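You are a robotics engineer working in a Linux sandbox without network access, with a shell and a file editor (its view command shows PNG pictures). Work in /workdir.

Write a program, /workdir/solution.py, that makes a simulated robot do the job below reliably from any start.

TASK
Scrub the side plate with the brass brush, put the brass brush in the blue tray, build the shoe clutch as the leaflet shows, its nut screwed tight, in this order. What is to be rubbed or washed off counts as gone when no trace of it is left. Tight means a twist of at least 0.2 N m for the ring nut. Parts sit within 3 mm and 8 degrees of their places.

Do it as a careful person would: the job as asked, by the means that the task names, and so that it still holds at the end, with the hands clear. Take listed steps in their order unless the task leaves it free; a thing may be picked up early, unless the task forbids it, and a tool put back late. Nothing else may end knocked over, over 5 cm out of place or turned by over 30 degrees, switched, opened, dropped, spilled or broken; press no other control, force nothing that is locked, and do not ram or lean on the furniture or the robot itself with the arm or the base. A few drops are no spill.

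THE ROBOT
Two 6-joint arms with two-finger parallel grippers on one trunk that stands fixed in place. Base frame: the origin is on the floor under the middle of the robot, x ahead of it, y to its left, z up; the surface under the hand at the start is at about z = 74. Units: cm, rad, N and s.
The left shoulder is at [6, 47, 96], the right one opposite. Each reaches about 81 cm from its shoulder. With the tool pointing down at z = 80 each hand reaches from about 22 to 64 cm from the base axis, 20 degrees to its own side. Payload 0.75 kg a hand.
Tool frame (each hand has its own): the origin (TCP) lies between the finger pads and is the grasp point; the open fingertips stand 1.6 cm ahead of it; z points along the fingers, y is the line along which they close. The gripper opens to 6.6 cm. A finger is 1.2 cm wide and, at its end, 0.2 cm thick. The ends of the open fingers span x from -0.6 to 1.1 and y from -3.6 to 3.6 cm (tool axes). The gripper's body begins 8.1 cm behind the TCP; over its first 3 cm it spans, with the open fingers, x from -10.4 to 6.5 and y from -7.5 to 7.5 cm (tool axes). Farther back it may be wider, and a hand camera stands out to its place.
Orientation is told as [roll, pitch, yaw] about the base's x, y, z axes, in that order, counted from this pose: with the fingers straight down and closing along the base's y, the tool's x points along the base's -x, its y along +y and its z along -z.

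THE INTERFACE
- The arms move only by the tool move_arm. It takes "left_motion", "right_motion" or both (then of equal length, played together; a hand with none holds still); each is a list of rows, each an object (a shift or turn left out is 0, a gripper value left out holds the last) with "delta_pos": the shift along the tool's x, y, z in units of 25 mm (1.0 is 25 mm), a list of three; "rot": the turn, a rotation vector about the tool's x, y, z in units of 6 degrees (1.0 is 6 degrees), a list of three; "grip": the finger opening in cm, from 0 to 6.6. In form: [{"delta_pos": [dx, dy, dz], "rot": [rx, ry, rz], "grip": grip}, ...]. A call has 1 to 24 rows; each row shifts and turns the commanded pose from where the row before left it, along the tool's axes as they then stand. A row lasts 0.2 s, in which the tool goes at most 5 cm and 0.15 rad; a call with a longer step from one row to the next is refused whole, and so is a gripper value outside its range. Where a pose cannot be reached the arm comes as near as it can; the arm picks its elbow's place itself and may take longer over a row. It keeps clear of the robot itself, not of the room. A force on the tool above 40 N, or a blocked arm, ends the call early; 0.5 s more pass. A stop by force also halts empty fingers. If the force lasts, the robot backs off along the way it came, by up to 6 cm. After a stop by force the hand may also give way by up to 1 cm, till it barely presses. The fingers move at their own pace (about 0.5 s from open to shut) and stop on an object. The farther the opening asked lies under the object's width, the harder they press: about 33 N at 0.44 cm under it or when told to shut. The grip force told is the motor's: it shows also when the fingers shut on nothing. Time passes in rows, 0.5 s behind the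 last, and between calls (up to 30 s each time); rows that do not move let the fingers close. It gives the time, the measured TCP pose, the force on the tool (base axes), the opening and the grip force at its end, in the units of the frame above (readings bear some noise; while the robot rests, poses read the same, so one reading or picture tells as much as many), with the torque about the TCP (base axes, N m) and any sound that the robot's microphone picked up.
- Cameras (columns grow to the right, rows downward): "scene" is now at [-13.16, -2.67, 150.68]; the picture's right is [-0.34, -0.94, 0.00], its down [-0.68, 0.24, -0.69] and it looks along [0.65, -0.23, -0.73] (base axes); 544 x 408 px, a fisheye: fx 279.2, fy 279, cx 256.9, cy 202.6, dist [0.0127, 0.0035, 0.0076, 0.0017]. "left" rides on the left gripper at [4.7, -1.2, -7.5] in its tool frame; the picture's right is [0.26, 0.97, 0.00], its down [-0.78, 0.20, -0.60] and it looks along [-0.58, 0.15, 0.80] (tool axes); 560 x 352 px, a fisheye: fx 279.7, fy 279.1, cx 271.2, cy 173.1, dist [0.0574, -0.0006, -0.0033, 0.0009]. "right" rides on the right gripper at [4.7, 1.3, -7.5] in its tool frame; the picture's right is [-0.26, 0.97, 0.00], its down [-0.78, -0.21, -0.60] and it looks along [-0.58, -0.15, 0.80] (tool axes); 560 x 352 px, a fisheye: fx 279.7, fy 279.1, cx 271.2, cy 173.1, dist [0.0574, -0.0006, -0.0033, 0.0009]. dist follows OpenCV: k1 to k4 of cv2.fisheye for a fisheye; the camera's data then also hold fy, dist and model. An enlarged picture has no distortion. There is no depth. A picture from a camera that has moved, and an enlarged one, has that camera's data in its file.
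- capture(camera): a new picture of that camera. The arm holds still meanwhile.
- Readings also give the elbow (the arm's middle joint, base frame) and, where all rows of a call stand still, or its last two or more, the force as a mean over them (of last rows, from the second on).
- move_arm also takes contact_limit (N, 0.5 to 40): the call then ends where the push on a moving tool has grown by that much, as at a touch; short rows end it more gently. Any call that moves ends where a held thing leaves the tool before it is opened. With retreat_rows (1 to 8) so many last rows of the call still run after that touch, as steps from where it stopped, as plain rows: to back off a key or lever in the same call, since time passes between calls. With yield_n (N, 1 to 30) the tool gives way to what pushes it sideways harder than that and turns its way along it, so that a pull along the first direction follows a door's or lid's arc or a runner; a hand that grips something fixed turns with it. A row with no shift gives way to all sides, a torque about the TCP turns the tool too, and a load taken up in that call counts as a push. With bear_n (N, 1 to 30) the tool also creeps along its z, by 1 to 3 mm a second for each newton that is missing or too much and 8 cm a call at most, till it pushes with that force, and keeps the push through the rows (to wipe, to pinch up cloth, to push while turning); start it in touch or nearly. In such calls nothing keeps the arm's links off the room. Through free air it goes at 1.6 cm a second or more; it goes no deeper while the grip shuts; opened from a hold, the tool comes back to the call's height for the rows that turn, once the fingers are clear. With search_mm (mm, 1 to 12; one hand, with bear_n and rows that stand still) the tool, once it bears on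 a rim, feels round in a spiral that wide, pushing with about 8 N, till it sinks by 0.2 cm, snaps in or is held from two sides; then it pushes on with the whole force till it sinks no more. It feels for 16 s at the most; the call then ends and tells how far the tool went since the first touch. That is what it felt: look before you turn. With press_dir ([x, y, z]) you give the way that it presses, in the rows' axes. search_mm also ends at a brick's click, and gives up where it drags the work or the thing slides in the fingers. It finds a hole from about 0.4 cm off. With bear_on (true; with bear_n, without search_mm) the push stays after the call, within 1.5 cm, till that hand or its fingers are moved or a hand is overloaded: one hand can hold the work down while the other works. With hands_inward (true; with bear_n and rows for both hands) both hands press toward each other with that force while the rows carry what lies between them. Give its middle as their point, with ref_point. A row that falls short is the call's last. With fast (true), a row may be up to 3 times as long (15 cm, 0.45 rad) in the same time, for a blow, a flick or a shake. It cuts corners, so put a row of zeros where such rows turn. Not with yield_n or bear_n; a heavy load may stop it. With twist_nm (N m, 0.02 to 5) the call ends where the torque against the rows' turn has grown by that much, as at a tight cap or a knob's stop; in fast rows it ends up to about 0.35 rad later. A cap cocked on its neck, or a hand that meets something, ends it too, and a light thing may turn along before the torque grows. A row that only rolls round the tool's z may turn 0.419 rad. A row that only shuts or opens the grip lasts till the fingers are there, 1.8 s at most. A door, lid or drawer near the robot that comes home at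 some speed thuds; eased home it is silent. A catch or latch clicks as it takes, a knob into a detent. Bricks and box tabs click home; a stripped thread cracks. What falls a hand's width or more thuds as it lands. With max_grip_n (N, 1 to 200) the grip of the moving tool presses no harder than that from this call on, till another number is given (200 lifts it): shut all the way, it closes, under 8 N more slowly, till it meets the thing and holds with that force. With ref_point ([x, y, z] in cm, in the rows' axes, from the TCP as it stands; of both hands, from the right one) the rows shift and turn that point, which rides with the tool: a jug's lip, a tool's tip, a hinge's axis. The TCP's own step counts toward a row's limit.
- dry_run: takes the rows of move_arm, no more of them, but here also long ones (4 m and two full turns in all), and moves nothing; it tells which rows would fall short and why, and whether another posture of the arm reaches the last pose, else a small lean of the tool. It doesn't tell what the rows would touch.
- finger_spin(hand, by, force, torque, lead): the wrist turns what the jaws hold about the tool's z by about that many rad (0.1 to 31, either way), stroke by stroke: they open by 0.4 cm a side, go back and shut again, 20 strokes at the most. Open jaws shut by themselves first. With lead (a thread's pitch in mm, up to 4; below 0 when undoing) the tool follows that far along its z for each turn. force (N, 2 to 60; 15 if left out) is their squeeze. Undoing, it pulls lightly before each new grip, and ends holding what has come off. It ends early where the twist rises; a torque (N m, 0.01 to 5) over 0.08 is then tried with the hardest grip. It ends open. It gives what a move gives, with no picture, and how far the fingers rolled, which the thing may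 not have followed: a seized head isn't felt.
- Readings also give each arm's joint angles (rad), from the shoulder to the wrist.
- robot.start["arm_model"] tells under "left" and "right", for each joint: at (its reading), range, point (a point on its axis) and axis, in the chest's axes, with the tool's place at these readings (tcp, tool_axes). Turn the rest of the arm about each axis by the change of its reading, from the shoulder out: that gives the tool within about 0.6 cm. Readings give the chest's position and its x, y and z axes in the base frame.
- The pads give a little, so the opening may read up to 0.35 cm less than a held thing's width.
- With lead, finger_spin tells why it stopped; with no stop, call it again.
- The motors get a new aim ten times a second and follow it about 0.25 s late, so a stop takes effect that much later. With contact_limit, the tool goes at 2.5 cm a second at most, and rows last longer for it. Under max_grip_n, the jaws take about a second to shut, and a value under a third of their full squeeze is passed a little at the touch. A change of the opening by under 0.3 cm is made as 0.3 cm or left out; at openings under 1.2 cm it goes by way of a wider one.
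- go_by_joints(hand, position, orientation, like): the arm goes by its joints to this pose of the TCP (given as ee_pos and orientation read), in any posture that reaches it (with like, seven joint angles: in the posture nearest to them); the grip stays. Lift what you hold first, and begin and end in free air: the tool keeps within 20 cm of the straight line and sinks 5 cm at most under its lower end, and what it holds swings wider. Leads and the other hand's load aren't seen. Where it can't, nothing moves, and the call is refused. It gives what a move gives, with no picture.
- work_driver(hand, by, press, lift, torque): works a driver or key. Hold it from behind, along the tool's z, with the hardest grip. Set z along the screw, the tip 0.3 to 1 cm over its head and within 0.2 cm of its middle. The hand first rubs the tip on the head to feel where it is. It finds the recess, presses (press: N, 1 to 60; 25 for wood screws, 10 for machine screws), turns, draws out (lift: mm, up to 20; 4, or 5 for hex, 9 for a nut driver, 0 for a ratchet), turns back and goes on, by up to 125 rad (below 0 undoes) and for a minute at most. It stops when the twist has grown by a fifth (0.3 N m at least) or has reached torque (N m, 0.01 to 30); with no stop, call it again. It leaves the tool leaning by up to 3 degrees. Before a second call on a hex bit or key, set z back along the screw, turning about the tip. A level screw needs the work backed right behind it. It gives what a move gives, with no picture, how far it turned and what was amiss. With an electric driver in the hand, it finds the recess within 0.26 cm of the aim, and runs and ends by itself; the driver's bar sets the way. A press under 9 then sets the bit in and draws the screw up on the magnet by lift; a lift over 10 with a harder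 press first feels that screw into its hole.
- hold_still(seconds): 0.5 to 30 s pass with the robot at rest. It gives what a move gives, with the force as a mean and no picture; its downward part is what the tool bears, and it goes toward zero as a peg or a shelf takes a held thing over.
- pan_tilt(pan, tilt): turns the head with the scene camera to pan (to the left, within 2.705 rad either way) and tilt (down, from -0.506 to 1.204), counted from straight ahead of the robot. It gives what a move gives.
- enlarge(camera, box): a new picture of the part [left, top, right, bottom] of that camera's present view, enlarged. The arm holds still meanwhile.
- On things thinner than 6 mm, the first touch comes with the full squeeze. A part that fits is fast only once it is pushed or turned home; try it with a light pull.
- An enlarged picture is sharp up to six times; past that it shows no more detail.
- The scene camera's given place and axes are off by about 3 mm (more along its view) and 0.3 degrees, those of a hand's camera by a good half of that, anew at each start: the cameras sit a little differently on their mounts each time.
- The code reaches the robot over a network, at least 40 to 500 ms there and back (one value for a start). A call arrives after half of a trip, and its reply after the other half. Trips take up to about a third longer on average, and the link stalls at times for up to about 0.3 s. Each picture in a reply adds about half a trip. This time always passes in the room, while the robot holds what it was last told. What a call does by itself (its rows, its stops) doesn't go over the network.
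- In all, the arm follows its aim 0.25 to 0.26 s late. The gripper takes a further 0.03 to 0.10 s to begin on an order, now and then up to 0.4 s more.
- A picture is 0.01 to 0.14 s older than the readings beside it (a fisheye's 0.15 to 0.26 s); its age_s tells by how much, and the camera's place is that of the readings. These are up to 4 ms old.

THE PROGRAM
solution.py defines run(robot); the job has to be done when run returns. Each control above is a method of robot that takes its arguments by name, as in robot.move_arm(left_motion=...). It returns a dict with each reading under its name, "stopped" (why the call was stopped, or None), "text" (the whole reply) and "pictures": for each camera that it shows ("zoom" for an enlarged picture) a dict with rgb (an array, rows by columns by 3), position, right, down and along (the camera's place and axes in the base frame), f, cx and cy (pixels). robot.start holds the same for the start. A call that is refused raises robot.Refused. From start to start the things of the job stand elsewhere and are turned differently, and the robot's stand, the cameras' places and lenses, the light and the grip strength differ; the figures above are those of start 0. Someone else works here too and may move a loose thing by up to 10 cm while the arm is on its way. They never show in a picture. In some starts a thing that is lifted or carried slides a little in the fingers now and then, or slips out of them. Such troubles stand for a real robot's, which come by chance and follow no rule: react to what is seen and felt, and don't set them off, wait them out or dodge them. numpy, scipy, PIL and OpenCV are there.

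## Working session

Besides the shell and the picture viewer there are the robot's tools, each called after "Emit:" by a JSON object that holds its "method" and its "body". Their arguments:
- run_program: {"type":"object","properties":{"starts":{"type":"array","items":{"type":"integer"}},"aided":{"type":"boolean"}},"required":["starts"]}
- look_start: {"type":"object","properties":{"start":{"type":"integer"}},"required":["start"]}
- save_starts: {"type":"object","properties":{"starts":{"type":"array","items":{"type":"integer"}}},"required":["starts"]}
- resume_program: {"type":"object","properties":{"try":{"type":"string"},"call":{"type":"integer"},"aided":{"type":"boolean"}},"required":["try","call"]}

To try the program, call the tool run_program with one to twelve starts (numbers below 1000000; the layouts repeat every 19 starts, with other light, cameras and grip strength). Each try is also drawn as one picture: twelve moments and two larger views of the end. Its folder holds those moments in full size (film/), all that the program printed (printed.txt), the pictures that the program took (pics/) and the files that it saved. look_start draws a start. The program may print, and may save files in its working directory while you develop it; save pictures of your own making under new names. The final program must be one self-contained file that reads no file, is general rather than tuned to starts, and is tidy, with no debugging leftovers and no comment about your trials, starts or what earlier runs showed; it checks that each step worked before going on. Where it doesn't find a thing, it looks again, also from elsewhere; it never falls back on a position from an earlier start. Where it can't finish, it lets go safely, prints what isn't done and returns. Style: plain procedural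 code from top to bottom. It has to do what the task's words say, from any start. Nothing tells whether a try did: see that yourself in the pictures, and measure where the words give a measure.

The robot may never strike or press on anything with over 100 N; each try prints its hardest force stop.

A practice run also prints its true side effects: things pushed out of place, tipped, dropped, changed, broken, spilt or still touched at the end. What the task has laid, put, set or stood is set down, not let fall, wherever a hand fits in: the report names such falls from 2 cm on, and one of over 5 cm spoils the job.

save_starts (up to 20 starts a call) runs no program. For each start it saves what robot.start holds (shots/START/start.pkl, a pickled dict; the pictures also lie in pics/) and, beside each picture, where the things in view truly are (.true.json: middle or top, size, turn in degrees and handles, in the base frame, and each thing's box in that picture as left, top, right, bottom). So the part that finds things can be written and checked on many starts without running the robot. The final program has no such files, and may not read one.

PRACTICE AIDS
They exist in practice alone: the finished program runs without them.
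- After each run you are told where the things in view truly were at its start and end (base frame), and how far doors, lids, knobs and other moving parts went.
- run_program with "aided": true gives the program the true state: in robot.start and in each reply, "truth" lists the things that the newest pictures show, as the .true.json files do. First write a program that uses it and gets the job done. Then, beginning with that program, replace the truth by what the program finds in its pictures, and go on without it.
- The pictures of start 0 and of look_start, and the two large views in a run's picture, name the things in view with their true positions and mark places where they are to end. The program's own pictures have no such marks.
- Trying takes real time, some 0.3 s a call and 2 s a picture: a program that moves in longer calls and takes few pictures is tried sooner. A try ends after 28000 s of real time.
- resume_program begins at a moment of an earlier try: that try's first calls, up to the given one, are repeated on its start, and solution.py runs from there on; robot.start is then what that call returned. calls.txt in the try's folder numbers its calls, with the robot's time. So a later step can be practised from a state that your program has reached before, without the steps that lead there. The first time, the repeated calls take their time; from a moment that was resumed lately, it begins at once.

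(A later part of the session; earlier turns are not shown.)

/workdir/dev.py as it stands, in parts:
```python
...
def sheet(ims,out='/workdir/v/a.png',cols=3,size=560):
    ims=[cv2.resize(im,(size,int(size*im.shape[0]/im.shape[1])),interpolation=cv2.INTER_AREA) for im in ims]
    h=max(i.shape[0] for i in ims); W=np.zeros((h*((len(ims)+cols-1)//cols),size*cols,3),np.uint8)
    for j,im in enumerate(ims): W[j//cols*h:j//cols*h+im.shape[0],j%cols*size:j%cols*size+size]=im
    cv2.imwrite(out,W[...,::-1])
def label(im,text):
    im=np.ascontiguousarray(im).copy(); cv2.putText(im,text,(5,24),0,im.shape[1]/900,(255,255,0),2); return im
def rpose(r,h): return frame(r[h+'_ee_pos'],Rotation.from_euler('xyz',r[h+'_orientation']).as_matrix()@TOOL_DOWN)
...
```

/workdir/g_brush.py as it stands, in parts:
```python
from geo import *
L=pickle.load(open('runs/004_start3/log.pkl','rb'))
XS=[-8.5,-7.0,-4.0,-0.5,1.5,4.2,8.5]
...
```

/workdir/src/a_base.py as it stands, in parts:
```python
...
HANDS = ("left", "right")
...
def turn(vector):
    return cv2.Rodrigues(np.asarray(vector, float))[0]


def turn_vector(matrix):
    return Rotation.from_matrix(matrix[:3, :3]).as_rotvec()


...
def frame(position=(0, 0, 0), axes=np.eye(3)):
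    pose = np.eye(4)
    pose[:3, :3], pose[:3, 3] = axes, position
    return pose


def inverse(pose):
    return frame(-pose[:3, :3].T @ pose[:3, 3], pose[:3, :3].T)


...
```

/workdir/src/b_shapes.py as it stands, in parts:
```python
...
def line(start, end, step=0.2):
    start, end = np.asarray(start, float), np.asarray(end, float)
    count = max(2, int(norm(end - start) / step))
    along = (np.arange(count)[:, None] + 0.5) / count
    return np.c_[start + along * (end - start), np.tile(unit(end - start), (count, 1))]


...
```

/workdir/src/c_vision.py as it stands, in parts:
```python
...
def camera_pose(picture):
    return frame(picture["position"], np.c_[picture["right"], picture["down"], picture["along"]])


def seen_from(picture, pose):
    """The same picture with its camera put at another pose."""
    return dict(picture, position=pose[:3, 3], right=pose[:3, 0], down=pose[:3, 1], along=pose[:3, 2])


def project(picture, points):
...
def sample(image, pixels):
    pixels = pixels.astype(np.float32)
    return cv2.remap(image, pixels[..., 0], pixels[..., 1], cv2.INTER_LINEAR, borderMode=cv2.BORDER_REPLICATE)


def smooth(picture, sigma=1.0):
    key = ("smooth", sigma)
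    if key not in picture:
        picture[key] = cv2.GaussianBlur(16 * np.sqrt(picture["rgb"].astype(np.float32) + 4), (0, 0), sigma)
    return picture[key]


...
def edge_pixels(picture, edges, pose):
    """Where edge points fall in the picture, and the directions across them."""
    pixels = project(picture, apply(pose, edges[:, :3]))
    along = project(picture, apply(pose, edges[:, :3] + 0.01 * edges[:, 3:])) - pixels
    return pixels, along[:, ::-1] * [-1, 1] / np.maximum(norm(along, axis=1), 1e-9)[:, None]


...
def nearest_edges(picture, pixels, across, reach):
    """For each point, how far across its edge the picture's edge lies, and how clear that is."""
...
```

Emit:
{"method": "run_program", "body": {"starts": [0,1,2,3,4,5,6,7,8,9,10,11], "aided": true}}

```text
start 0: the program crashed; ended at 8 s after 13 calls; force stops 0; side effects: none; picture: runs/006_start0/film.png
truly, at the start (base frame, cm): brass brush middle [30.7, -2.0, 75.5], turned -101.0 degrees; side plate middle [38.0, 17.6, 76.7], turned -90.0 degrees; tin top [53.1, 25.2, 75.6], turned -90.0 degrees; clutch shoe middle [60.7, -9.2, 75.9], turned 40.0 degrees; clutch shoe middle [42.0, -18.3, 75.9], turned -38.0 degrees; clutch shoe middle [30.1, -15.4, 75.4], turned -69.0 degrees; clutch drum middle [57.9, -22.4, 77.6], turned 81.0 degrees; ring nut middle [35.8, 9.4, 75.8], turned -102.0 degrees; shoe clutch board middle [47.8, 3.0, 75.4], turned -90.0 degrees; blue tray middle [53.1, 25.2, 76.1], turned -90.0 degrees; drive plate on its holder middle [53.3, 3.0, 80.1], turned -90.0 degrees
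truly, at the end (base frame, cm): brass brush middle [30.7, -2.0, 75.5], turned -101.0 degrees; side plate middle [38.0, 17.6, 76.7], turned -90.0 degrees; tin top [53.1, 25.2, 75.6], turned -90.0 degrees; clutch shoe middle [60.7, -9.2, 75.9], turned 40.0 degrees; clutch shoe middle [42.0, -18.3, 75.9], turned -38.0 degrees; clutch shoe middle [30.1, -15.4, 75.4], turned -69.0 degrees; clutch drum middle [57.9, -22.4, 77.6], turned 81.0 degrees; ring nut middle [35.8, 9.4, 75.8], turned -102.0 degrees; blue tray middle [53.1, 25.2, 76.1], turned -90.0 degrees
Traceback (most recent call last):
  File "solution.py", line 568, in run
    H=np.array([t['centre'] for t in truth if 'holder' in t['name']][0]); H[2]=BOARD_Z
               ~~~~~~~~~~~~~~~~~~~~~~~~~~~~~~~~~~~~~~~~~~~~~~~~~~~~~^^^
IndexError: list index out of range

start 1: the program crashed; ended at 8 s after 13 calls; force stops 0; side effects: none; picture: runs/006_start1/film.png
truly, at the start (base frame, cm): brass brush middle [37.3, 1.4, 76.9], turned -26.0 degrees; side plate middle [38.0, 12.6, 76.7], turned -90.0 degrees; tin top [53.1, 20.2, 75.6], turned -90.0 degrees; clutch shoe middle [57.2, -15.9, 75.9], turned 37.0 degrees; clutch shoe middle [39.7, -9.6, 75.9], turned 172.0 degrees; clutch shoe middle [30.6, -28.3, 75.5], turned -50.0 degrees; clutch drum middle [43.3, -29.9, 77.3], turned 163.0 degrees; ring nut middle [52.3, 8.1, 75.8], turned 89.0 degrees; blue tray middle [53.1, 20.2, 76.1], turned -90.0 degrees; shoe clutch board middle [47.8, -2.0, 75.4], turned -90.0 degrees; drive plate on its holder middle [53.3, -2.0, 80.1], turned -90.0 degrees; orange washing basket middle [69.2, 39.4, 78.2], turned -90.0 degrees
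truly, at the end (base frame, cm): brass brush middle [37.3, 1.4, 76.9], turned -26.0 degrees; side plate middle [38.0, 12.6, 76.7], turned -90.0 degrees; tin top [53.1, 20.2, 75.6], turned -90.0 degrees; clutch shoe middle [57.2, -15.9, 75.9], turned 37.0 degrees; clutch shoe middle [39.7, -9.6, 75.9], turned 172.0 degrees; clutch shoe middle [30.6, -28.3, 75.5], turned -50.0 degrees; clutch drum middle [43.3, -29.9, 77.3], turned 163.0 degrees; ring nut middle [52.3, 8.1, 75.8], turned 89.0 degrees; blue tray middle [53.1, 20.2, 76.1], turned -90.0 degrees
Traceback (most recent call last):
  File "solution.py", line 568, in run
    H=np.array([t['centre'] for t in truth if 'holder' in t['name']][0]); H[2]=BOARD_Z
               ~~~~~~~~~~~~~~~~~~~~~~~~~~~~~~~~~~~~~~~~~~~~~~~~~~~~~^^^
IndexError: list index out of range

start 2: the program crashed; ended at 13 s after 13 calls; force stops 0; side effects: none; picture: runs/006_start2/film.png
truly, at the start (base frame, cm): brass brush middle [29.9, -2.7, 75.5], turned -60.0 degrees; side plate middle [38.0, 17.6, 76.7], turned -90.0 degrees; tin top [53.1, 25.2, 75.6], turned -90.0 degrees; clutch shoe middle [47.5, -10.6, 75.9], turned -38.0 degrees; clutch shoe middle [43.3, -22.2, 75.9], turned -164.0 degrees; clutch shoe middle [35.0, -16.0, 75.9], turned -38.0 degrees; clutch drum middle [57.5, -16.2, 77.6], turned -90.0 degrees; ring nut middle [57.4, 13.5, 75.8], turned -22.0 degrees; shoe clutch board middle [47.8, 3.0, 75.4], turned -90.0 degrees; drive plate on its holder middle [53.3, 3.0, 80.1], turned -90.0 degrees; blue tray middle [53.1, 25.2, 76.1], turned -90.0 degrees
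truly, at the end (base frame, cm): brass brush middle [29.9, -2.7, 75.5], turned -60.0 degrees; side plate middle [38.0, 17.6, 76.7], turned -90.0 degrees; tin top [53.1, 25.2, 75.6], turned -90.0 degrees; clutch shoe middle [47.5, -10.6, 75.9], turned -38.0 degrees; clutch shoe middle [43.3, -22.2, 75.9], turned -164.0 degrees; clutch shoe middle [35.0, -16.0, 75.9], turned -38.0 degrees; clutch drum middle [57.5, -16.2, 77.6], turned -90.0 degrees; ring nut middle [57.4, 13.5, 75.8], turned -22.0 degrees; blue tray middle [53.1, 25.2, 76.1], turned -90.0 degrees
Traceback (most recent call last):
  File "solution.py", line 568, in run
    H=np.array([t['centre'] for t in truth if 'holder' in t['name']][0]); H[2]=BOARD_Z
               ~~~~~~~~~~~~~~~~~~~~~~~~~~~~~~~~~~~~~~~~~~~~~~~~~~~~~^^^
IndexError: list index out of range

start 3: the program crashed; ended at 8 s after 13 calls; force stops 0; side effects: none; picture: runs/006_start3/film.png
truly, at the start (base frame, cm): brass brush middle [37.3, 6.0, 76.8], turned -90.0 degrees; side plate middle [38.0, 22.6, 76.7], turned -90.0 degrees; tin top [53.1, 30.2, 75.6], turned -90.0 degrees; clutch shoe middle [47.6, -5.6, 75.9], turned -38.0 degrees; clutch shoe middle [39.7, -19.2, 75.7], turned 131.0 degrees; clutch shoe middle [31.0, -14.1, 75.7], turned 91.0 degrees; clutch drum middle [56.6, -17.8, 77.6], turned 160.0 degrees; ring nut middle [59.7, -2.2, 75.8], turned -174.0 degrees; blue tray middle [53.1, 30.2, 76.1], turned -90.0 degrees; shoe clutch board middle [47.8, 8.0, 75.4], turned -90.0 degrees; drive plate on its holder middle [53.3, 8.0, 80.1], turned -90.0 degrees
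truly, at the end (base frame, cm): brass brush middle [37.3, 6.0, 76.8], turned -90.0 degrees; side plate middle [38.0, 22.6, 76.7], turned -90.0 degrees; tin top [53.1, 30.2, 75.6], turned -90.0 degrees; clutch shoe middle [47.6, -5.6, 75.9], turned -38.0 degrees; clutch shoe middle [39.7, -19.2, 75.7], turned 131.0 degrees; clutch shoe middle [31.0, -14.1, 75.7], turned 91.0 degrees; clutch drum middle [56.6, -17.8, 77.6], turned 160.0 degrees; ring nut middle [59.7, -2.2, 75.8], turned -174.0 degrees; blue tray middle [53.1, 30.2, 76.1], turned -90.0 degrees
Traceback (most recent call last):
  File "solution.py", line 568, in run
    H=np.array([t['centre'] for t in truth if 'holder' in t['name']][0]); H[2]=BOARD_Z
               ~~~~~~~~~~~~~~~~~~~~~~~~~~~~~~~~~~~~~~~~~~~~~~~~~~~~~^^^
IndexError: list index out of range

start 4: the program crashed; ended at 9 s after 13 calls; force stops 0; side effects: none; picture: runs/006_start4/film.png
truly, at the start (base frame, cm): brass brush middle [37.9, -20.2, 75.5], turned -85.0 degrees; side plate middle [38.0, 17.6, 76.7], turned -90.0 degrees; tin top [53.1, 25.2, 75.6], turned -90.0 degrees; clutch shoe middle [44.6, -8.3, 75.9], turned -104.0 degrees; clutch shoe middle [44.9, -19.7, 75.9], turned -112.0 degrees; clutch shoe middle [31.0, -20.2, 75.6], turned 115.0 degrees; clutch drum middle [57.5, -16.2, 77.6], turned -90.0 degrees; ring nut middle [32.5, -0.7, 75.8], turned 97.0 degrees; blue tray middle [53.1, 25.2, 76.1], turned -90.0 degrees; shoe clutch board middle [47.8, 3.0, 75.4], turned -90.0 degrees; drive plate on its holder middle [53.3, 3.0, 80.1], turned -90.0 degrees
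truly, at the end (base frame, cm): brass brush middle [37.9, -20.2, 75.5], turned -85.0 degrees; side plate middle [38.0, 17.6, 76.7], turned -90.0 degrees; tin top [53.1, 25.2, 75.6], turned -90.0 degrees; clutch shoe middle [44.6, -8.3, 75.9], turned -104.0 degrees; clutch shoe middle [44.9, -19.7, 75.9], turned -112.0 degrees; clutch shoe middle [31.0, -20.2, 75.6], turned 115.0 degrees; clutch drum middle [57.5, -16.2, 77.6], turned -90.0 degrees; ring nut middle [32.5, -0.7, 75.8], turned 97.0 degrees; blue tray middle [53.1, 25.2, 76.1], turned -90.0 degrees
Traceback (most recent call last):
  File "solution.py", line 568, in run
    H=np.array([t['centre'] for t in truth if 'holder' in t['name']][0]); H[2]=BOARD_Z
               ~~~~~~~~~~~~~~~~~~~~~~~~~~~~~~~~~~~~~~~~~~~~~~~~~~~~~^^^
IndexError: list index out of range

start 5: the program crashed; ended at 9 s after 13 calls; force stops 0; side effects: none; picture: runs/006_start5/film.png
truly, at the start (base frame, cm): brass brush middle [32.3, -4.0, 76.8], turned -90.0 degrees; side plate middle [33.0, 12.6, 76.7], turned -90.0 degrees; tin top [48.1, 20.2, 75.6], turned -90.0 degrees; clutch shoe middle [40.2, -14.4, 75.9], turned 57.0 degrees; clutch shoe middle [41.2, -24.4, 75.9], turned -17.0 degrees; clutch shoe middle [29.0, -29.0, 75.7], turned -60.0 degrees; clutch drum middle [52.5, -21.2, 77.6], turned -90.0 degrees; ring nut middle [55.4, 11.2, 75.8], turned -91.0 degrees; blue tray middle [48.1, 20.2, 76.1], turned -90.0 degrees; shoe clutch board middle [42.8, -2.0, 75.4], turned -90.0 degrees; drive plate on its holder middle [48.3, -2.0, 80.1], turned -90.0 degrees
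truly, at the end (base frame, cm): brass brush middle [32.3, -4.0, 76.8], turned -90.0 degrees; side plate middle [33.0, 12.6, 76.7], turned -90.0 degrees; tin top [48.1, 20.2, 75.6], turned -90.0 degrees; clutch shoe middle [40.2, -14.4, 75.9], turned 57.0 degrees; clutch shoe middle [41.2, -24.4, 75.9], turned -17.0 degrees; clutch shoe middle [29.0, -29.0, 75.7], turned -60.0 degrees; clutch drum middle [52.5, -21.2, 77.6], turned -90.0 degrees; ring nut middle [55.4, 11.2, 75.8], turned -91.0 degrees; blue tray middle [48.1, 20.2, 76.1], turned -90.0 degrees; orange washing basket middle [66.2, 38.1, 78.2], turned -93.0 degrees
Traceback (most recent call last):
  File "solution.py", line 568, in run
    H=np.array([t['centre'] for t in truth if 'holder' in t['name']][0]); H[2]=BOARD_Z
               ~~~~~~~~~~~~~~~~~~~~~~~~~~~~~~~~~~~~~~~~~~~~~~~~~~~~~^^^
IndexError: list index out of range

start 6: the program crashed; ended at 8 s after 12 calls; force stops 0; side effects: none; picture: runs/006_start6/film.png
truly, at the start (base frame, cm): brass brush middle [39.8, -6.2, 76.8], turned -131.0 degrees; side plate middle [43.0, 7.6, 76.7], turned -90.0 degrees; tin top [58.1, 15.2, 75.6], turned -90.0 degrees; clutch shoe middle [49.4, -19.2, 75.9], turned 164.0 degrees; clutch shoe middle [51.0, -31.4, 75.9], turned 90.0 degrees; clutch shoe middle [40.1, -26.0, 75.9], turned -38.0 degrees; clutch drum middle [61.0, -27.9, 77.6], turned -178.0 degrees; ring nut middle [62.7, 4.3, 75.8], turned -176.0 degrees; shoe clutch board middle [52.8, -7.0, 75.4], turned -90.0 degrees; blue tray middle [58.1, 15.2, 76.1], turned -90.0 degrees; drive plate on its holder middle [58.3, -7.0, 80.1], turned -90.0 degrees
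truly, at the end (base frame, cm): brass brush middle [39.8, -6.2, 76.8], turned -131.0 degrees; side plate middle [43.0, 7.6, 76.7], turned -90.0 degrees; tin top [58.1, 15.2, 75.6], turned -90.0 degrees; clutch shoe middle [49.4, -19.2, 75.9], turned 164.0 degrees; clutch shoe middle [51.0, -31.4, 75.9], turned 90.0 degrees; clutch shoe middle [40.1, -26.0, 75.9], turned -38.0 degrees; clutch drum middle [61.0, -27.9, 77.6], turned -178.0 degrees; ring nut middle [62.7, 4.3, 75.8], turned -176.0 degrees
Traceback (most recent call last):
  File "solution.py", line 568, in run
    H=np.array([t['centre'] for t in truth if 'holder' in t['name']][0]); H[2]=BOARD_Z
               ~~~~~~~~~~~~~~~~~~~~~~~~~~~~~~~~~~~~~~~~~~~~~~~~~~~~~^^^
IndexError: list index out of range

start 7: the program crashed; ended at 12 s after 13 calls; force stops 0; side effects: none; picture: runs/006_start7/film.png
truly, at the start (base frame, cm): brass brush middle [37.3, -9.0, 76.8], turned -90.0 degrees; side plate middle [38.0, 7.6, 76.7], turned -90.0 degrees; tin top [53.1, 15.2, 75.6], turned -90.0 degrees; clutch shoe middle [45.0, -19.7, 75.9], turned -114.0 degrees; clutch shoe middle [32.1, -13.7, 75.9], turned -14.0 degrees; clutch shoe middle [30.8, -23.2, 75.7], turned 33.0 degrees; clutch drum middle [48.6, -32.5, 77.6], turned 87.0 degrees; ring nut middle [52.2, 7.2, 75.8], turned -73.0 degrees; shoe clutch board middle [47.8, -7.0, 75.4], turned -90.0 degrees; blue tray middle [53.1, 15.2, 76.1], turned -90.0 degrees; drive plate on its holder middle [53.3, -7.0, 80.1], turned -90.0 degrees; orange washing basket middle [63.3, 32.6, 78.2], turned -91.0 degrees; blue work shirt middle [65.6, 33.4, 78.8], its own corners (two of the hem, then the upper outer ends) [[64.9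, 42.8, 74.8], [67.5, 32.3, 74.6], [52.7, 41.5, 75.6], [71.7, 40.2, 74.5]], the middle of its top edge [62.1, 22.3, 74.8], 12% lying open
truly, at the end (base frame, cm): brass brush middle [37.3, -9.0, 76.8], turned -90.0 degrees; side plate middle [38.0, 7.6, 76.7], turned -90.0 degrees; tin top [53.1, 15.2, 75.6], turned -90.0 degrees; clutch shoe middle [45.0, -19.7, 75.9], turned -114.0 degrees; clutch shoe middle [32.1, -13.7, 75.9], turned -14.0 degrees; clutch shoe middle [30.8, -23.2, 75.7], turned 33.0 degrees; clutch drum middle [48.6, -32.5, 77.6], turned 87.0 degrees; ring nut middle [52.2, 7.2, 75.8], turned -73.0 degrees; orange washing basket middle [63.3, 32.6, 78.2], turned -91.0 degrees; blue work shirt middle [65.6, 33.4, 78.8], its own corners (two of the hem, then the upper outer ends) [[64.9, 42.8, 74.8], [67.5, 32.3, 74.6], [52.7, 41.5, 75.6], [71.7, 40.2, 74.5]], the middle of its top edge [62.1, 22.3, 74.8], 12% lying open; blue tray middle [53.1, 15.2, 76.1], turned -90.0 degrees
Traceback (most recent call last):
  File "solution.py", line 568, in run
    H=np.array([t['centre'] for t in truth if 'holder' in t['name']][0]); H[2]=BOARD_Z
               ~~~~~~~~~~~~~~~~~~~~~~~~~~~~~~~~~~~~~~~~~~~~~~~~~~~~~^^^
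IndexError: list index out of range

start 8: the program crashed; ended at 9 s after 13 calls; force stops 0; side effects: none; picture: runs/006_start8/film.png
truly, at the start (base frame, cm): brass brush middle [34.7, -4.3, 76.1], turned 45.0 degrees; side plate middle [38.0, 17.6, 76.7], turned -90.0 degrees; tin top [53.1, 25.2, 75.6], turned -90.0 degrees; clutch shoe middle [47.6, -10.5, 75.9], turned -38.0 degrees; clutch shoe middle [42.1, -18.2, 75.9], turned -38.0 degrees; clutch shoe middle [33.0, -18.8, 75.9], turned 175.0 degrees; clutch drum middle [56.5, -22.2, 77.6], turned 0.0 degrees; ring nut middle [39.6, 24.9, 75.8], turned -92.0 degrees; shoe clutch board middle [47.8, 3.0, 75.4], turned -90.0 degrees; drive plate on its holder middle [53.3, 3.0, 80.1], turned -90.0 degrees; blue tray middle [53.1, 25.2, 76.1], turned -90.0 degrees
truly, at the end (base frame, cm): brass brush middle [34.7, -4.3, 76.1], turned 45.0 degrees; side plate middle [38.0, 17.6, 76.7], turned -90.0 degrees; tin top [53.1, 25.2, 75.6], turned -90.0 degrees; clutch shoe middle [47.6, -10.5, 75.9], turned -38.0 degrees; clutch shoe middle [42.1, -18.2, 75.9], turned -38.0 degrees; clutch shoe middle [33.0, -18.8, 75.9], turned 175.0 degrees; clutch drum middle [56.5, -22.2, 77.6], turned 0.0 degrees; ring nut middle [39.6, 24.9, 75.8], turned -92.0 degrees; blue tray middle [53.1, 25.2, 76.1], turned -90.0 degrees
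Traceback (most recent call last):
  File "solution.py", line 568, in run
    H=np.array([t['centre'] for t in truth if 'holder' in t['name']][0]); H[2]=BOARD_Z
               ~~~~~~~~~~~~~~~~~~~~~~~~~~~~~~~~~~~~~~~~~~~~~~~~~~~~~^^^
IndexError: list index out of range

start 9: the program crashed; ended at 10 s after 13 calls; force stops 0; side effects: none; picture: runs/006_start9/film.png
truly, at the start (base frame, cm): brass brush middle [62.8, -8.7, 76.3], turned -88.0 degrees; side plate middle [38.0, 7.6, 76.7], turned -90.0 degrees; tin top [54.5, 15.9, 75.6], turned -88.0 degrees; clutch shoe middle [36.1, -21.3, 75.9], turned 62.0 degrees; clutch shoe middle [37.3, -8.1, 75.9], turned 45.0 degrees; clutch shoe middle [33.4, -30.4, 75.9], turned 38.0 degrees; clutch drum middle [49.7, -22.2, 77.6], turned 12.0 degrees; ring nut middle [49.0, 3.4, 75.8], turned 25.0 degrees; shoe clutch board middle [47.8, -7.0, 75.4], turned -90.0 degrees; drive plate on its holder middle [53.3, -7.0, 80.1], turned -90.0 degrees; blue tray middle [54.5, 15.9, 76.1], turned -88.0 degrees
truly, at the end (base frame, cm): brass brush middle [62.8, -8.7, 76.3], turned -88.0 degrees; side plate middle [38.0, 7.6, 76.7], turned -90.0 degrees; tin top [54.5, 15.9, 75.6], turned -88.0 degrees; clutch shoe middle [36.1, -21.3, 75.9], turned 62.0 degrees; clutch shoe middle [37.3, -8.1, 75.9], turned 45.0 degrees; clutch shoe middle [33.4, -30.4, 75.9], turned 38.0 degrees; clutch drum middle [49.7, -22.2, 77.6], turned 12.0 degrees; ring nut middle [49.0, 3.4, 75.8], turned 25.0 degrees; blue tray middle [54.5, 15.9, 76.1], turned -88.0 degrees
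Traceback (most recent call last):
  File "solution.py", line 568, in run
    H=np.array([t['centre'] for t in truth if 'holder' in t['name']][0]); H[2]=BOARD_Z
               ~~~~~~~~~~~~~~~~~~~~~~~~~~~~~~~~~~~~~~~~~~~~~~~~~~~~~^^^
IndexError: list index out of range

start 10: the program crashed; ended at 12 s after 13 calls; force stops 0; side effects: none; picture: runs/006_start10/film.png
truly, at the start (base frame, cm): brass brush middle [40.6, -0.1, 76.3], turned 85.0 degrees; side plate middle [38.0, 17.6, 76.7], turned -90.0 degrees; tin top [53.1, 25.2, 75.6], turned -90.0 degrees; clutch shoe middle [32.6, -1.3, 75.9], turned 56.0 degrees; clutch shoe middle [44.8, -20.1, 75.9], turned 20.0 degrees; clutch shoe middle [34.6, -22.0, 75.9], turned -37.0 degrees; clutch drum middle [57.8, -22.5, 77.6], turned 7.0 degrees; ring nut middle [32.5, -9.0, 75.8], turned -27.0 degrees; blue tray middle [53.1, 25.2, 76.1], turned -90.0 degrees; shoe clutch board middle [47.8, 3.0, 75.4], turned -90.0 degrees; drive plate on its holder middle [53.3, 3.0, 80.1], turned -90.0 degrees; orange washing basket middle [64.5, 43.8, 78.2], turned -93.0 degrees; blue work shirt middle [66.8, 44.5, 78.8], its own corners (two of the hem, then the upper outer ends) [[66.4, 53.9, 74.8], [68.7, 43.3, 74.6], [54.2, 53.1, 75.6], [73.1, 51.1, 74.5]], the middle of its top edge [62.9, 33.5, 74.8], 12% lying open
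truly, at the end (base frame, cm): brass brush middle [40.6, -0.1, 76.3], turned 85.0 degrees; side plate middle [38.0, 17.6, 76.7], turned -90.0 degrees; tin top [53.1, 25.2, 75.6], turned -90.0 degrees; clutch shoe middle [32.6, -1.3, 75.9], turned 56.0 degrees; clutch shoe middle [44.8, -20.1, 75.9], turned 20.0 degrees; clutch shoe middle [34.6, -22.0, 75.9], turned -37.0 degrees; clutch drum middle [57.8, -22.5, 77.6], turned 7.0 degrees; ring nut middle [32.5, -9.0, 75.8], turned -27.0 degrees; blue tray middle [53.1, 25.2, 76.1], turned -90.0 degrees; orange washing basket middle [64.5, 43.8, 78.2], turned -93.0 degrees; blue work shirt middle [66.8, 44.5, 78.8], its own corners (two of the hem, then the upper outer ends) [[66.4, 53.9, 74.8], [68.7, 43.3, 74.6], [54.2, 53.1, 75.6], [73.1, 51.1, 74.5]], the middle of its top edge [62.9, 33.5, 74.8], 12% lying open
Traceback (most recent call last):
  File "solution.py", line 568, in run
    H=np.array([t['centre'] for t in truth if 'holder' in t['name']][0]); H[2]=BOARD_Z
               ~~~~~~~~~~~~~~~~~~~~~~~~~~~~~~~~~~~~~~~~~~~~~~~~~~~~~^^^
IndexError: list index out of range

start 11: the program crashed; ended at 8 s after 13 calls; force stops 0; side effects: none; picture: runs/006_start11/film.png
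truly, at the start (base frame, cm): brass brush middle [35.9, 2.5, 76.0], turned 19.0 degrees; side plate middle [38.0, 12.6, 76.7], turned -90.0 degrees; tin top [53.1, 20.2, 75.6], turned -90.0 degrees; clutch shoe middle [47.5, -15.6, 75.9], turned -38.0 degrees; clutch shoe middle [40.7, -25.4, 75.9], turned 54.0 degrees; clutch shoe middle [30.9, -21.8, 75.7], turned 15.0 degrees; clutch drum middle [55.1, -29.7, 77.3], turned 35.0 degrees; ring nut middle [54.4, 8.3, 75.8], turned 149.0 degrees; shoe clutch board middle [47.8, -2.0, 75.4], turned -90.0 degrees; drive plate on its holder middle [53.3, -2.0, 80.1], turned -90.0 degrees; blue tray middle [53.1, 20.2, 76.1], turned -90.0 degrees
truly, at the end (base frame, cm): brass brush middle [35.9, 2.5, 76.0], turned 19.0 degrees; side plate middle [38.0, 12.6, 76.7], turned -90.0 degrees; tin top [53.1, 20.2, 75.6], turned -90.0 degrees; clutch shoe middle [47.5, -15.6, 75.9], turned -38.0 degrees; clutch shoe middle [40.7, -25.4, 75.9], turned 54.0 degrees; clutch shoe middle [30.9, -21.8, 75.7], turned 15.0 degrees; clutch drum middle [55.1, -29.7, 77.3], turned 35.0 degrees; ring nut middle [54.4, 8.3, 75.8], turned 149.0 degrees; blue tray middle [53.1, 20.2, 76.1], turned -90.0 degrees
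Traceback (most recent call last):
  File "solution.py", line 568, in run
    H=np.array([t['centre'] for t in truth if 'holder' in t['name']][0]); H[2]=BOARD_Z
               ~~~~~~~~~~~~~~~~~~~~~~~~~~~~~~~~~~~~~~~~~~~~~~~~~~~~~^^^
IndexError: list index out of range
```

```bash
ls /workdir/runs
```

```text
002_start15
003_start15
004_start3
005_start2
005_start7
006_start0
006_start1
006_start10
006_start11
006_start2
006_start3
006_start4
006_start5
006_start6
006_start7
006_start8
006_start9
```

```bash
cd /workdir; for i in 0 1 2 3 4 5 6 7 8 9 10 11; do echo -n "$(stat -c %y runs/006_start$i/log.pkl | cut -c12-19) "; done; echo; cat > t.py <<'E'
from dev import *
ims=[]
for i in range(12):
    L=pickle.load(open(f'runs/006_start{i}/log.pkl','rb'))
    ims.append(label(L[1]['pic']['rgb'],str(i)))
print(L[1]['pic']['f'],L[2]['pic']['f'],L[0]['pic']['position'])
sheet(ims,cols=4,size=480)
E
python3 t.py
```

```text
22:24:54 22:25:51 22:25:57 22:24:00 22:25:01 22:24:00 22:24:58 22:25:58 22:25:57 22:25:05 22:24:05 22:24:00 
530.3 1642.4 [-13.15   0.22 150.  ]
```

View /workdir/v/a.png

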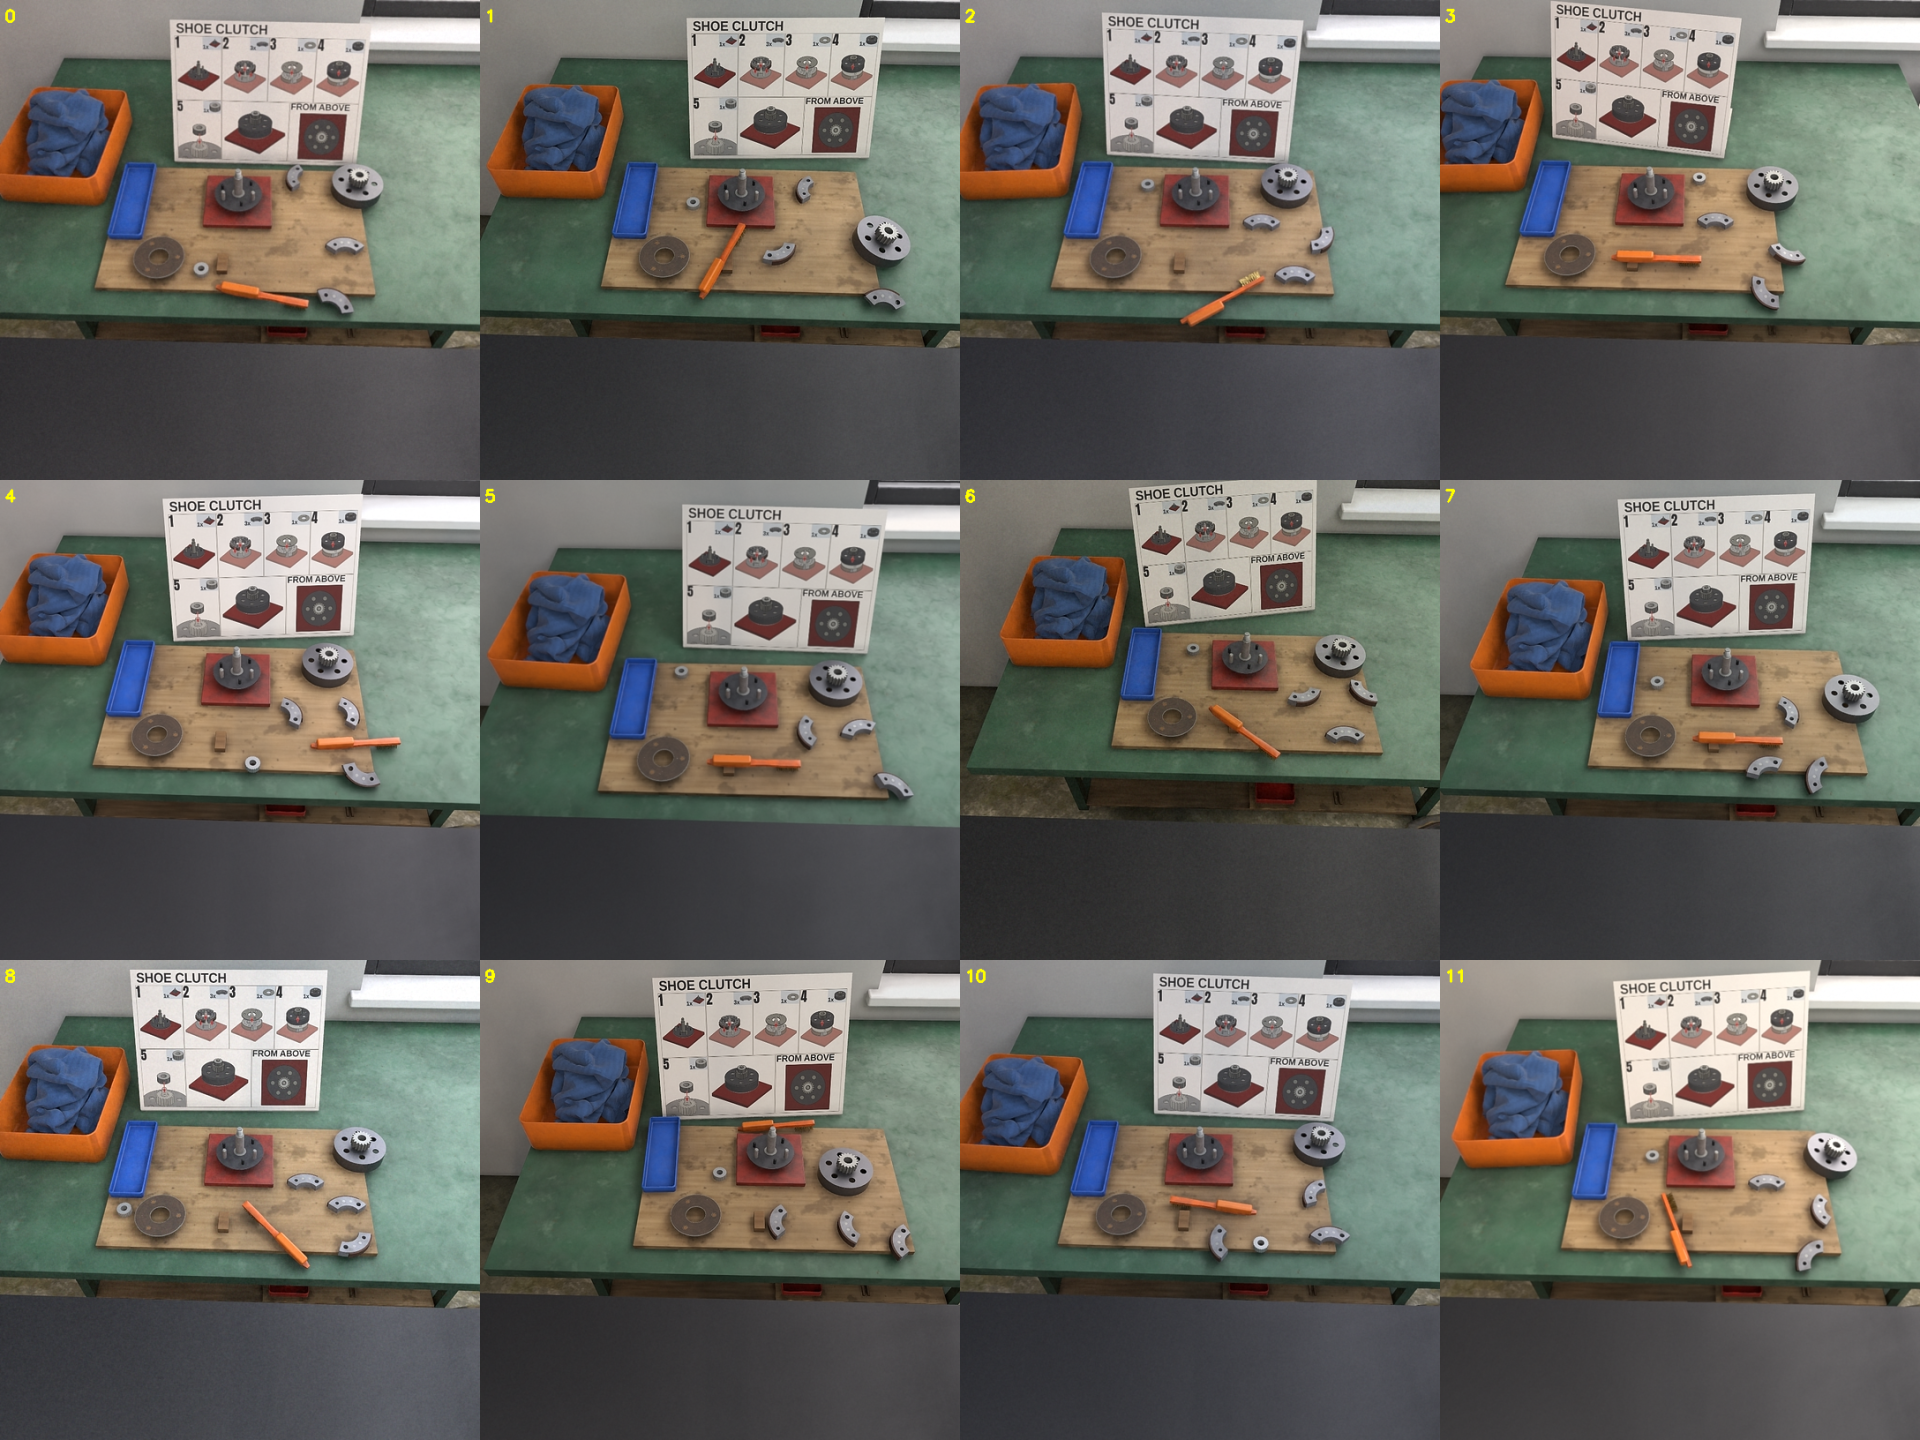

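```bash
cd /workdir; cat > t.py <<'E'
from dev import *
ims=[]
for h in HANDS:
    acc=[]
    for i in range(19):
        s=pickle.load(open(f'shots/{i}/start.pkl','rb')); p=s['pictures'][h]
        m=inverse(rpose(s,h))@camera_pose(p)
        # ideal pinhole view
        u,v=np.meshgrid(np.arange(900),np.arange(500)); f=600
        d=np.stack([(u-450)/f,(v-330)/f,0*u+1.],-1)
        px=project(seen_from(p,np.eye(4)),d)
        acc.append(sample(p['rgb'],px))
        if i<4: print(h,i,m[:3,3],np.degrees(turn_vector(m)),p['f'],p['cx'],p['cy'],s[h+'_grip_width'])
    ims+= [np.mean(acc,0).astype(np.uint8),(255*(np.array(acc[3])/255.)**.5).astype(np.uint8)]
sheet(ims,cols=2,size=900)
E
python3 t.py
```

```text
left 0 [ 4.75 -1.23 -7.53] [-31.26 -23.94  72.35] 279.7 271.2 173.1 6.6
left 1 [ 4.69 -1.24 -7.53] [-31.1  -24.07  72.51] 279.7 271.2 173.1 6.6
left 2 [ 4.68 -1.21 -7.54] [-31.13 -24.05  72.47] 279.7 271.2 173.1 6.61
left 3 [ 4.75 -1.28 -7.54] [-31.15 -23.92  72.4 ] 279.7 271.2 173.1 6.61
right 0 [ 4.78  1.18 -7.51] [-25.79 -33.34 100.7 ] 279.7 271.2 173.1 6.6
right 1 [ 4.64  1.3  -7.51] [-25.61 -33.4  100.93] 279.7 271.2 173.1 6.6
right 2 [ 4.7   1.36 -7.54] [-25.76 -33.42 100.86] 279.7 271.2 173.1 6.61
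right 3 [ 4.61  1.19 -7.54] [-25.66 -33.3  100.82] 279.7 271.2 173.1 6.61
```

View /workdir/v/a.png

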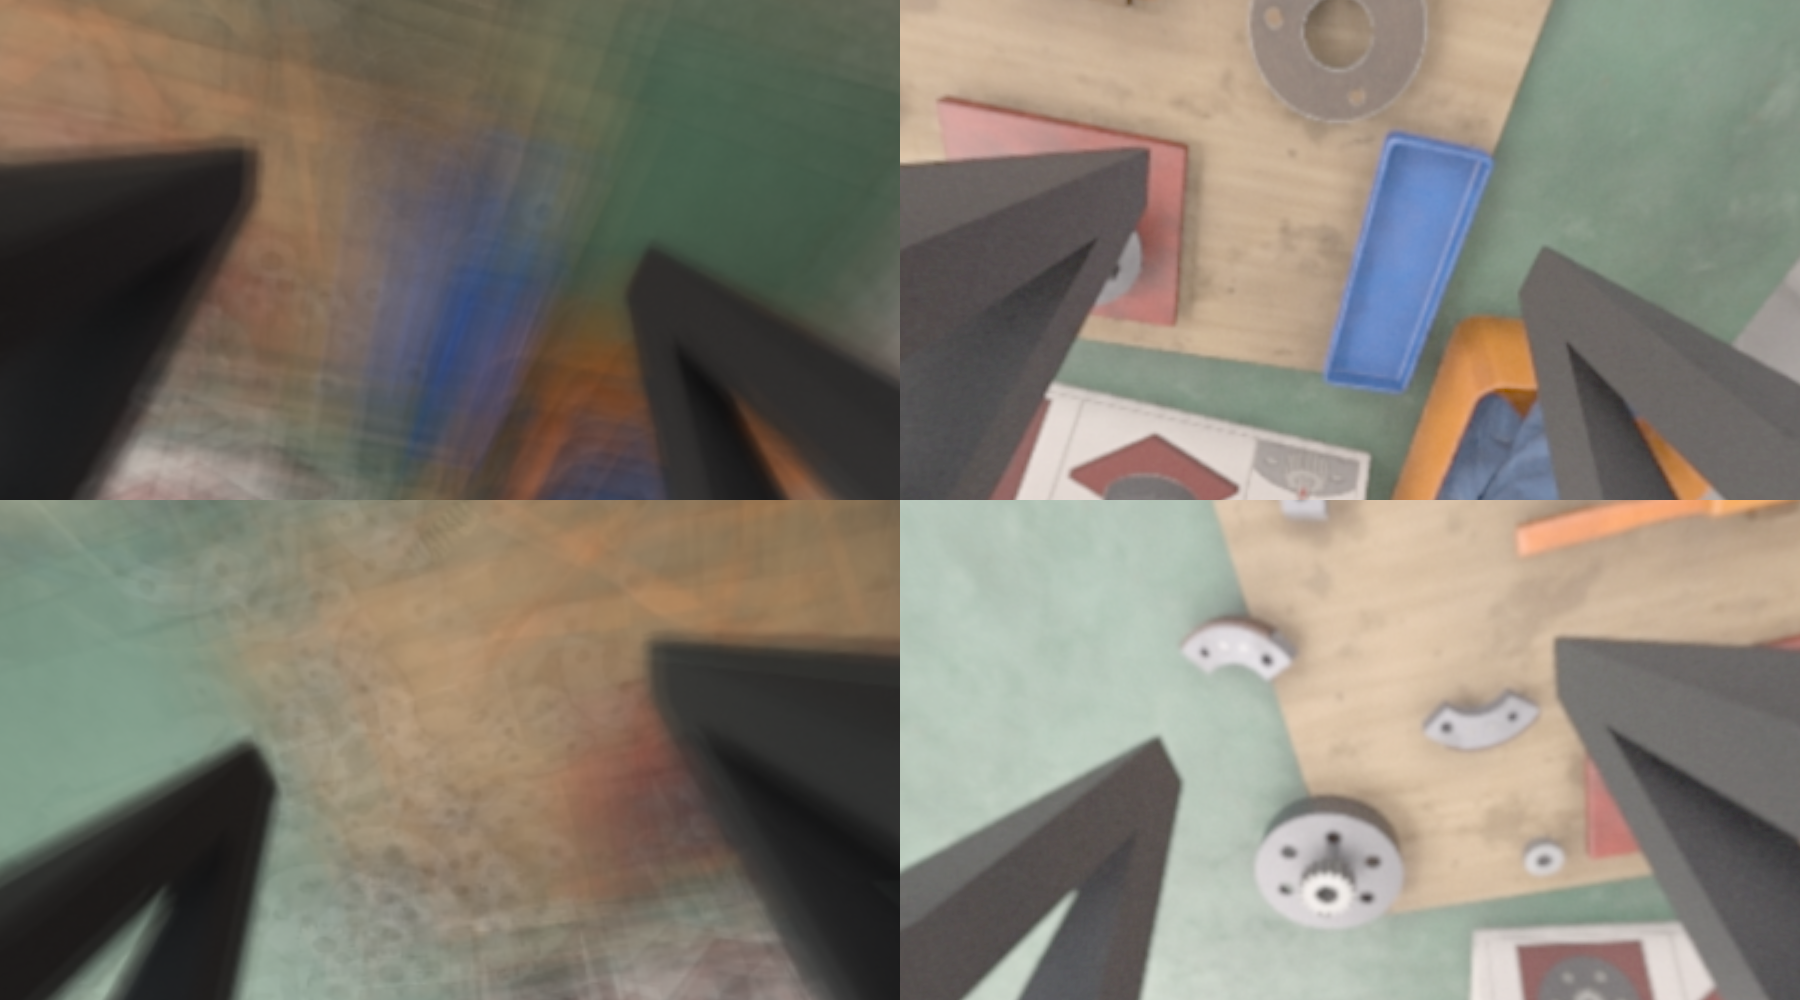

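```bash
cd /workdir; cat > g_finger.py <<'E'
from dev import *
from scipy.optimize import least_squares
P=[]
for h in HANDS:
    for i in range(19):
        s=pickle.load(open(f'shots/{i}/start.pkl','rb')); p=s['pictures'][h]
        m=inverse(rpose(s,h))@camera_pose(p)
        u,v=np.meshgrid(np.arange(900),np.arange(500)); f=600
        d=np.stack([(u-450)/f,(v-330)/f,0*u+1.],-1)
        P.append((dict(rgb=sample(p['rgb'],project(seen_from(p,np.eye(4)),d)),f=f,cx=450,cy=330),m,3.3))
for f in ('runs/004_start3','runs/005_start2','runs/005_start7'):
    pass
def edges(g,h):
    x0,x1,zt,yt,t,xb,yb,xd,yd=g; E=[]
    for s in (-1,1):
        q=lambda x,y,z:(x,s*(h+y),z)
        E+=[line(q(x0+.05,yt,zt),q(x1-.05,yt,zt),0.07)[:10],line(q(x0,yt,zt),q(xb,yb,-2),0.1)[1:34:2],line(q(x1,yt+t,zt),q(xd,yd,-2),0.1)[1:34:2]]
    return np.vstack(E)
g=np.array([-.23,.65,1.6,0,.2,-1.83,.38,1.45,1.55]); X=np.zeros((len(P),6))
def cam(m,x): return frame(m[:3,3]+x[:3],turn(x[3:])@m[:3,:3])
for it,reach in enumerate((16,12,8,6,4,3,3)):
    M=[]
    for (p,m,h),x in zip(P,X):
        q=seen_from(p,cam(m,x)); smooth(p); q[('smooth',1.0)]=p[('smooth',1.0)]
        px,ac=edge_pixels(q,edges(g,h),np.eye(4)); off,cl=nearest_edges(q,px,ac,reach); cl*=(px>5).all(1)&(px<[895,495]).all(1)
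        M.append((px+off[:,None]*ac,ac,np.sqrt(cl)))
    def one(k,x,g):
        p,m,h=P[k]; t,ac,w=M[k]; return ((project(seen_from(p,cam(m,x)),edges(g,h)[:,:3])-t)*ac).sum(1)*w
    pri=1/np.r_[[.12]*3,[.003]*3]*1.0
    for _ in range(2):
        g=least_squares(lambda g:np.concatenate([one(k,X[k]-X.mean(0),g) for k in range(len(P))]),g,loss='cauchy',f_scale=reach/3,max_nfev=5).x
        for k in range(len(P)): X[k]=least_squares(lambda x:np.r_[one(k,x,g),x*pri],X[k],loss='cauchy',f_scale=reach/3,max_nfev=5).x
    r=np.concatenate([one(k,X[k],g) for k in range(len(P))])
    print(reach,g.round(3).tolist(),np.median(np.abs(r)))
print('left',X[:19].mean(0),X[:19].std(0),'right',X[19:].mean(0),X[19:].std(0))
print([np.std([cam(P[k][1],X[k])[:3,3] for k in ks],0) for ks in (range(19),range(19,38))],[np.mean([cam(P[k][1],X[k])[:3,3] for k in ks],0) for ks in (range(19),range(19,38))])
ims=[]
for k in (3,7,22,30):
    p,m,h=P[k]; im=p['rgb'].copy()
    for u in project(seen_from(p,cam(m,X[k])),edges(g,h)[:,:3]): cv2.circle(im,(int(u[0]*8),int(u[1]*8)),10,(0,255,0),-1,cv2.LINE_AA,3)
    ims.append(im[100:])
sheet(ims,cols=2,size=800)
E
python3 g_finger.py
```

```text
16 [-0.193, 0.718, 1.613, 0.001, 0.255, -1.512, 0.326, 1.403, 1.863] 0.9016549469590098
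12 [-0.209, 0.771, 1.642, 0.013, 0.097, -1.53, 0.35, 1.464, 1.649] 0.5722297732173087
8 [-0.217, 0.778, 1.67, 0.022, 0.082, -1.535, 0.353, 1.5, 1.561] 0.42704184598748873
6 [-0.222, 0.797, 1.684, 0.027, 0.035, -1.527, 0.352, 1.516, 1.556] 0.34255585916324394
4 [-0.228, 0.788, 1.692, 0.031, 0.068, -1.51, 0.348, 1.536, 1.531] 0.27919227208437114
3 [-0.242, 0.78, 1.709, 0.037, 0.078, -1.494, 0.342, 1.537, 1.539] 0.26276678918573143
3 [-0.25, 0.771, 1.721, 0.041, 0.095, -1.492, 0.341, 1.532, 1.56] 0.24994331527766486
left [-0.04 -0.03 -0.02 -0.    0.   -0.  ] [0.13 0.16 0.2  0.02 0.02 0.  ] right [ 0.06 -0.07  0.02 -0.   -0.01 -0.01] [0.27 0.18 0.21 0.01 0.03 0.01]
[array([0.13, 0.16, 0.2 ]), array([0.27, 0.18, 0.21])] [array([ 4.68, -1.29, -7.54]), array([ 4.72,  1.16, -7.5 ])]
```

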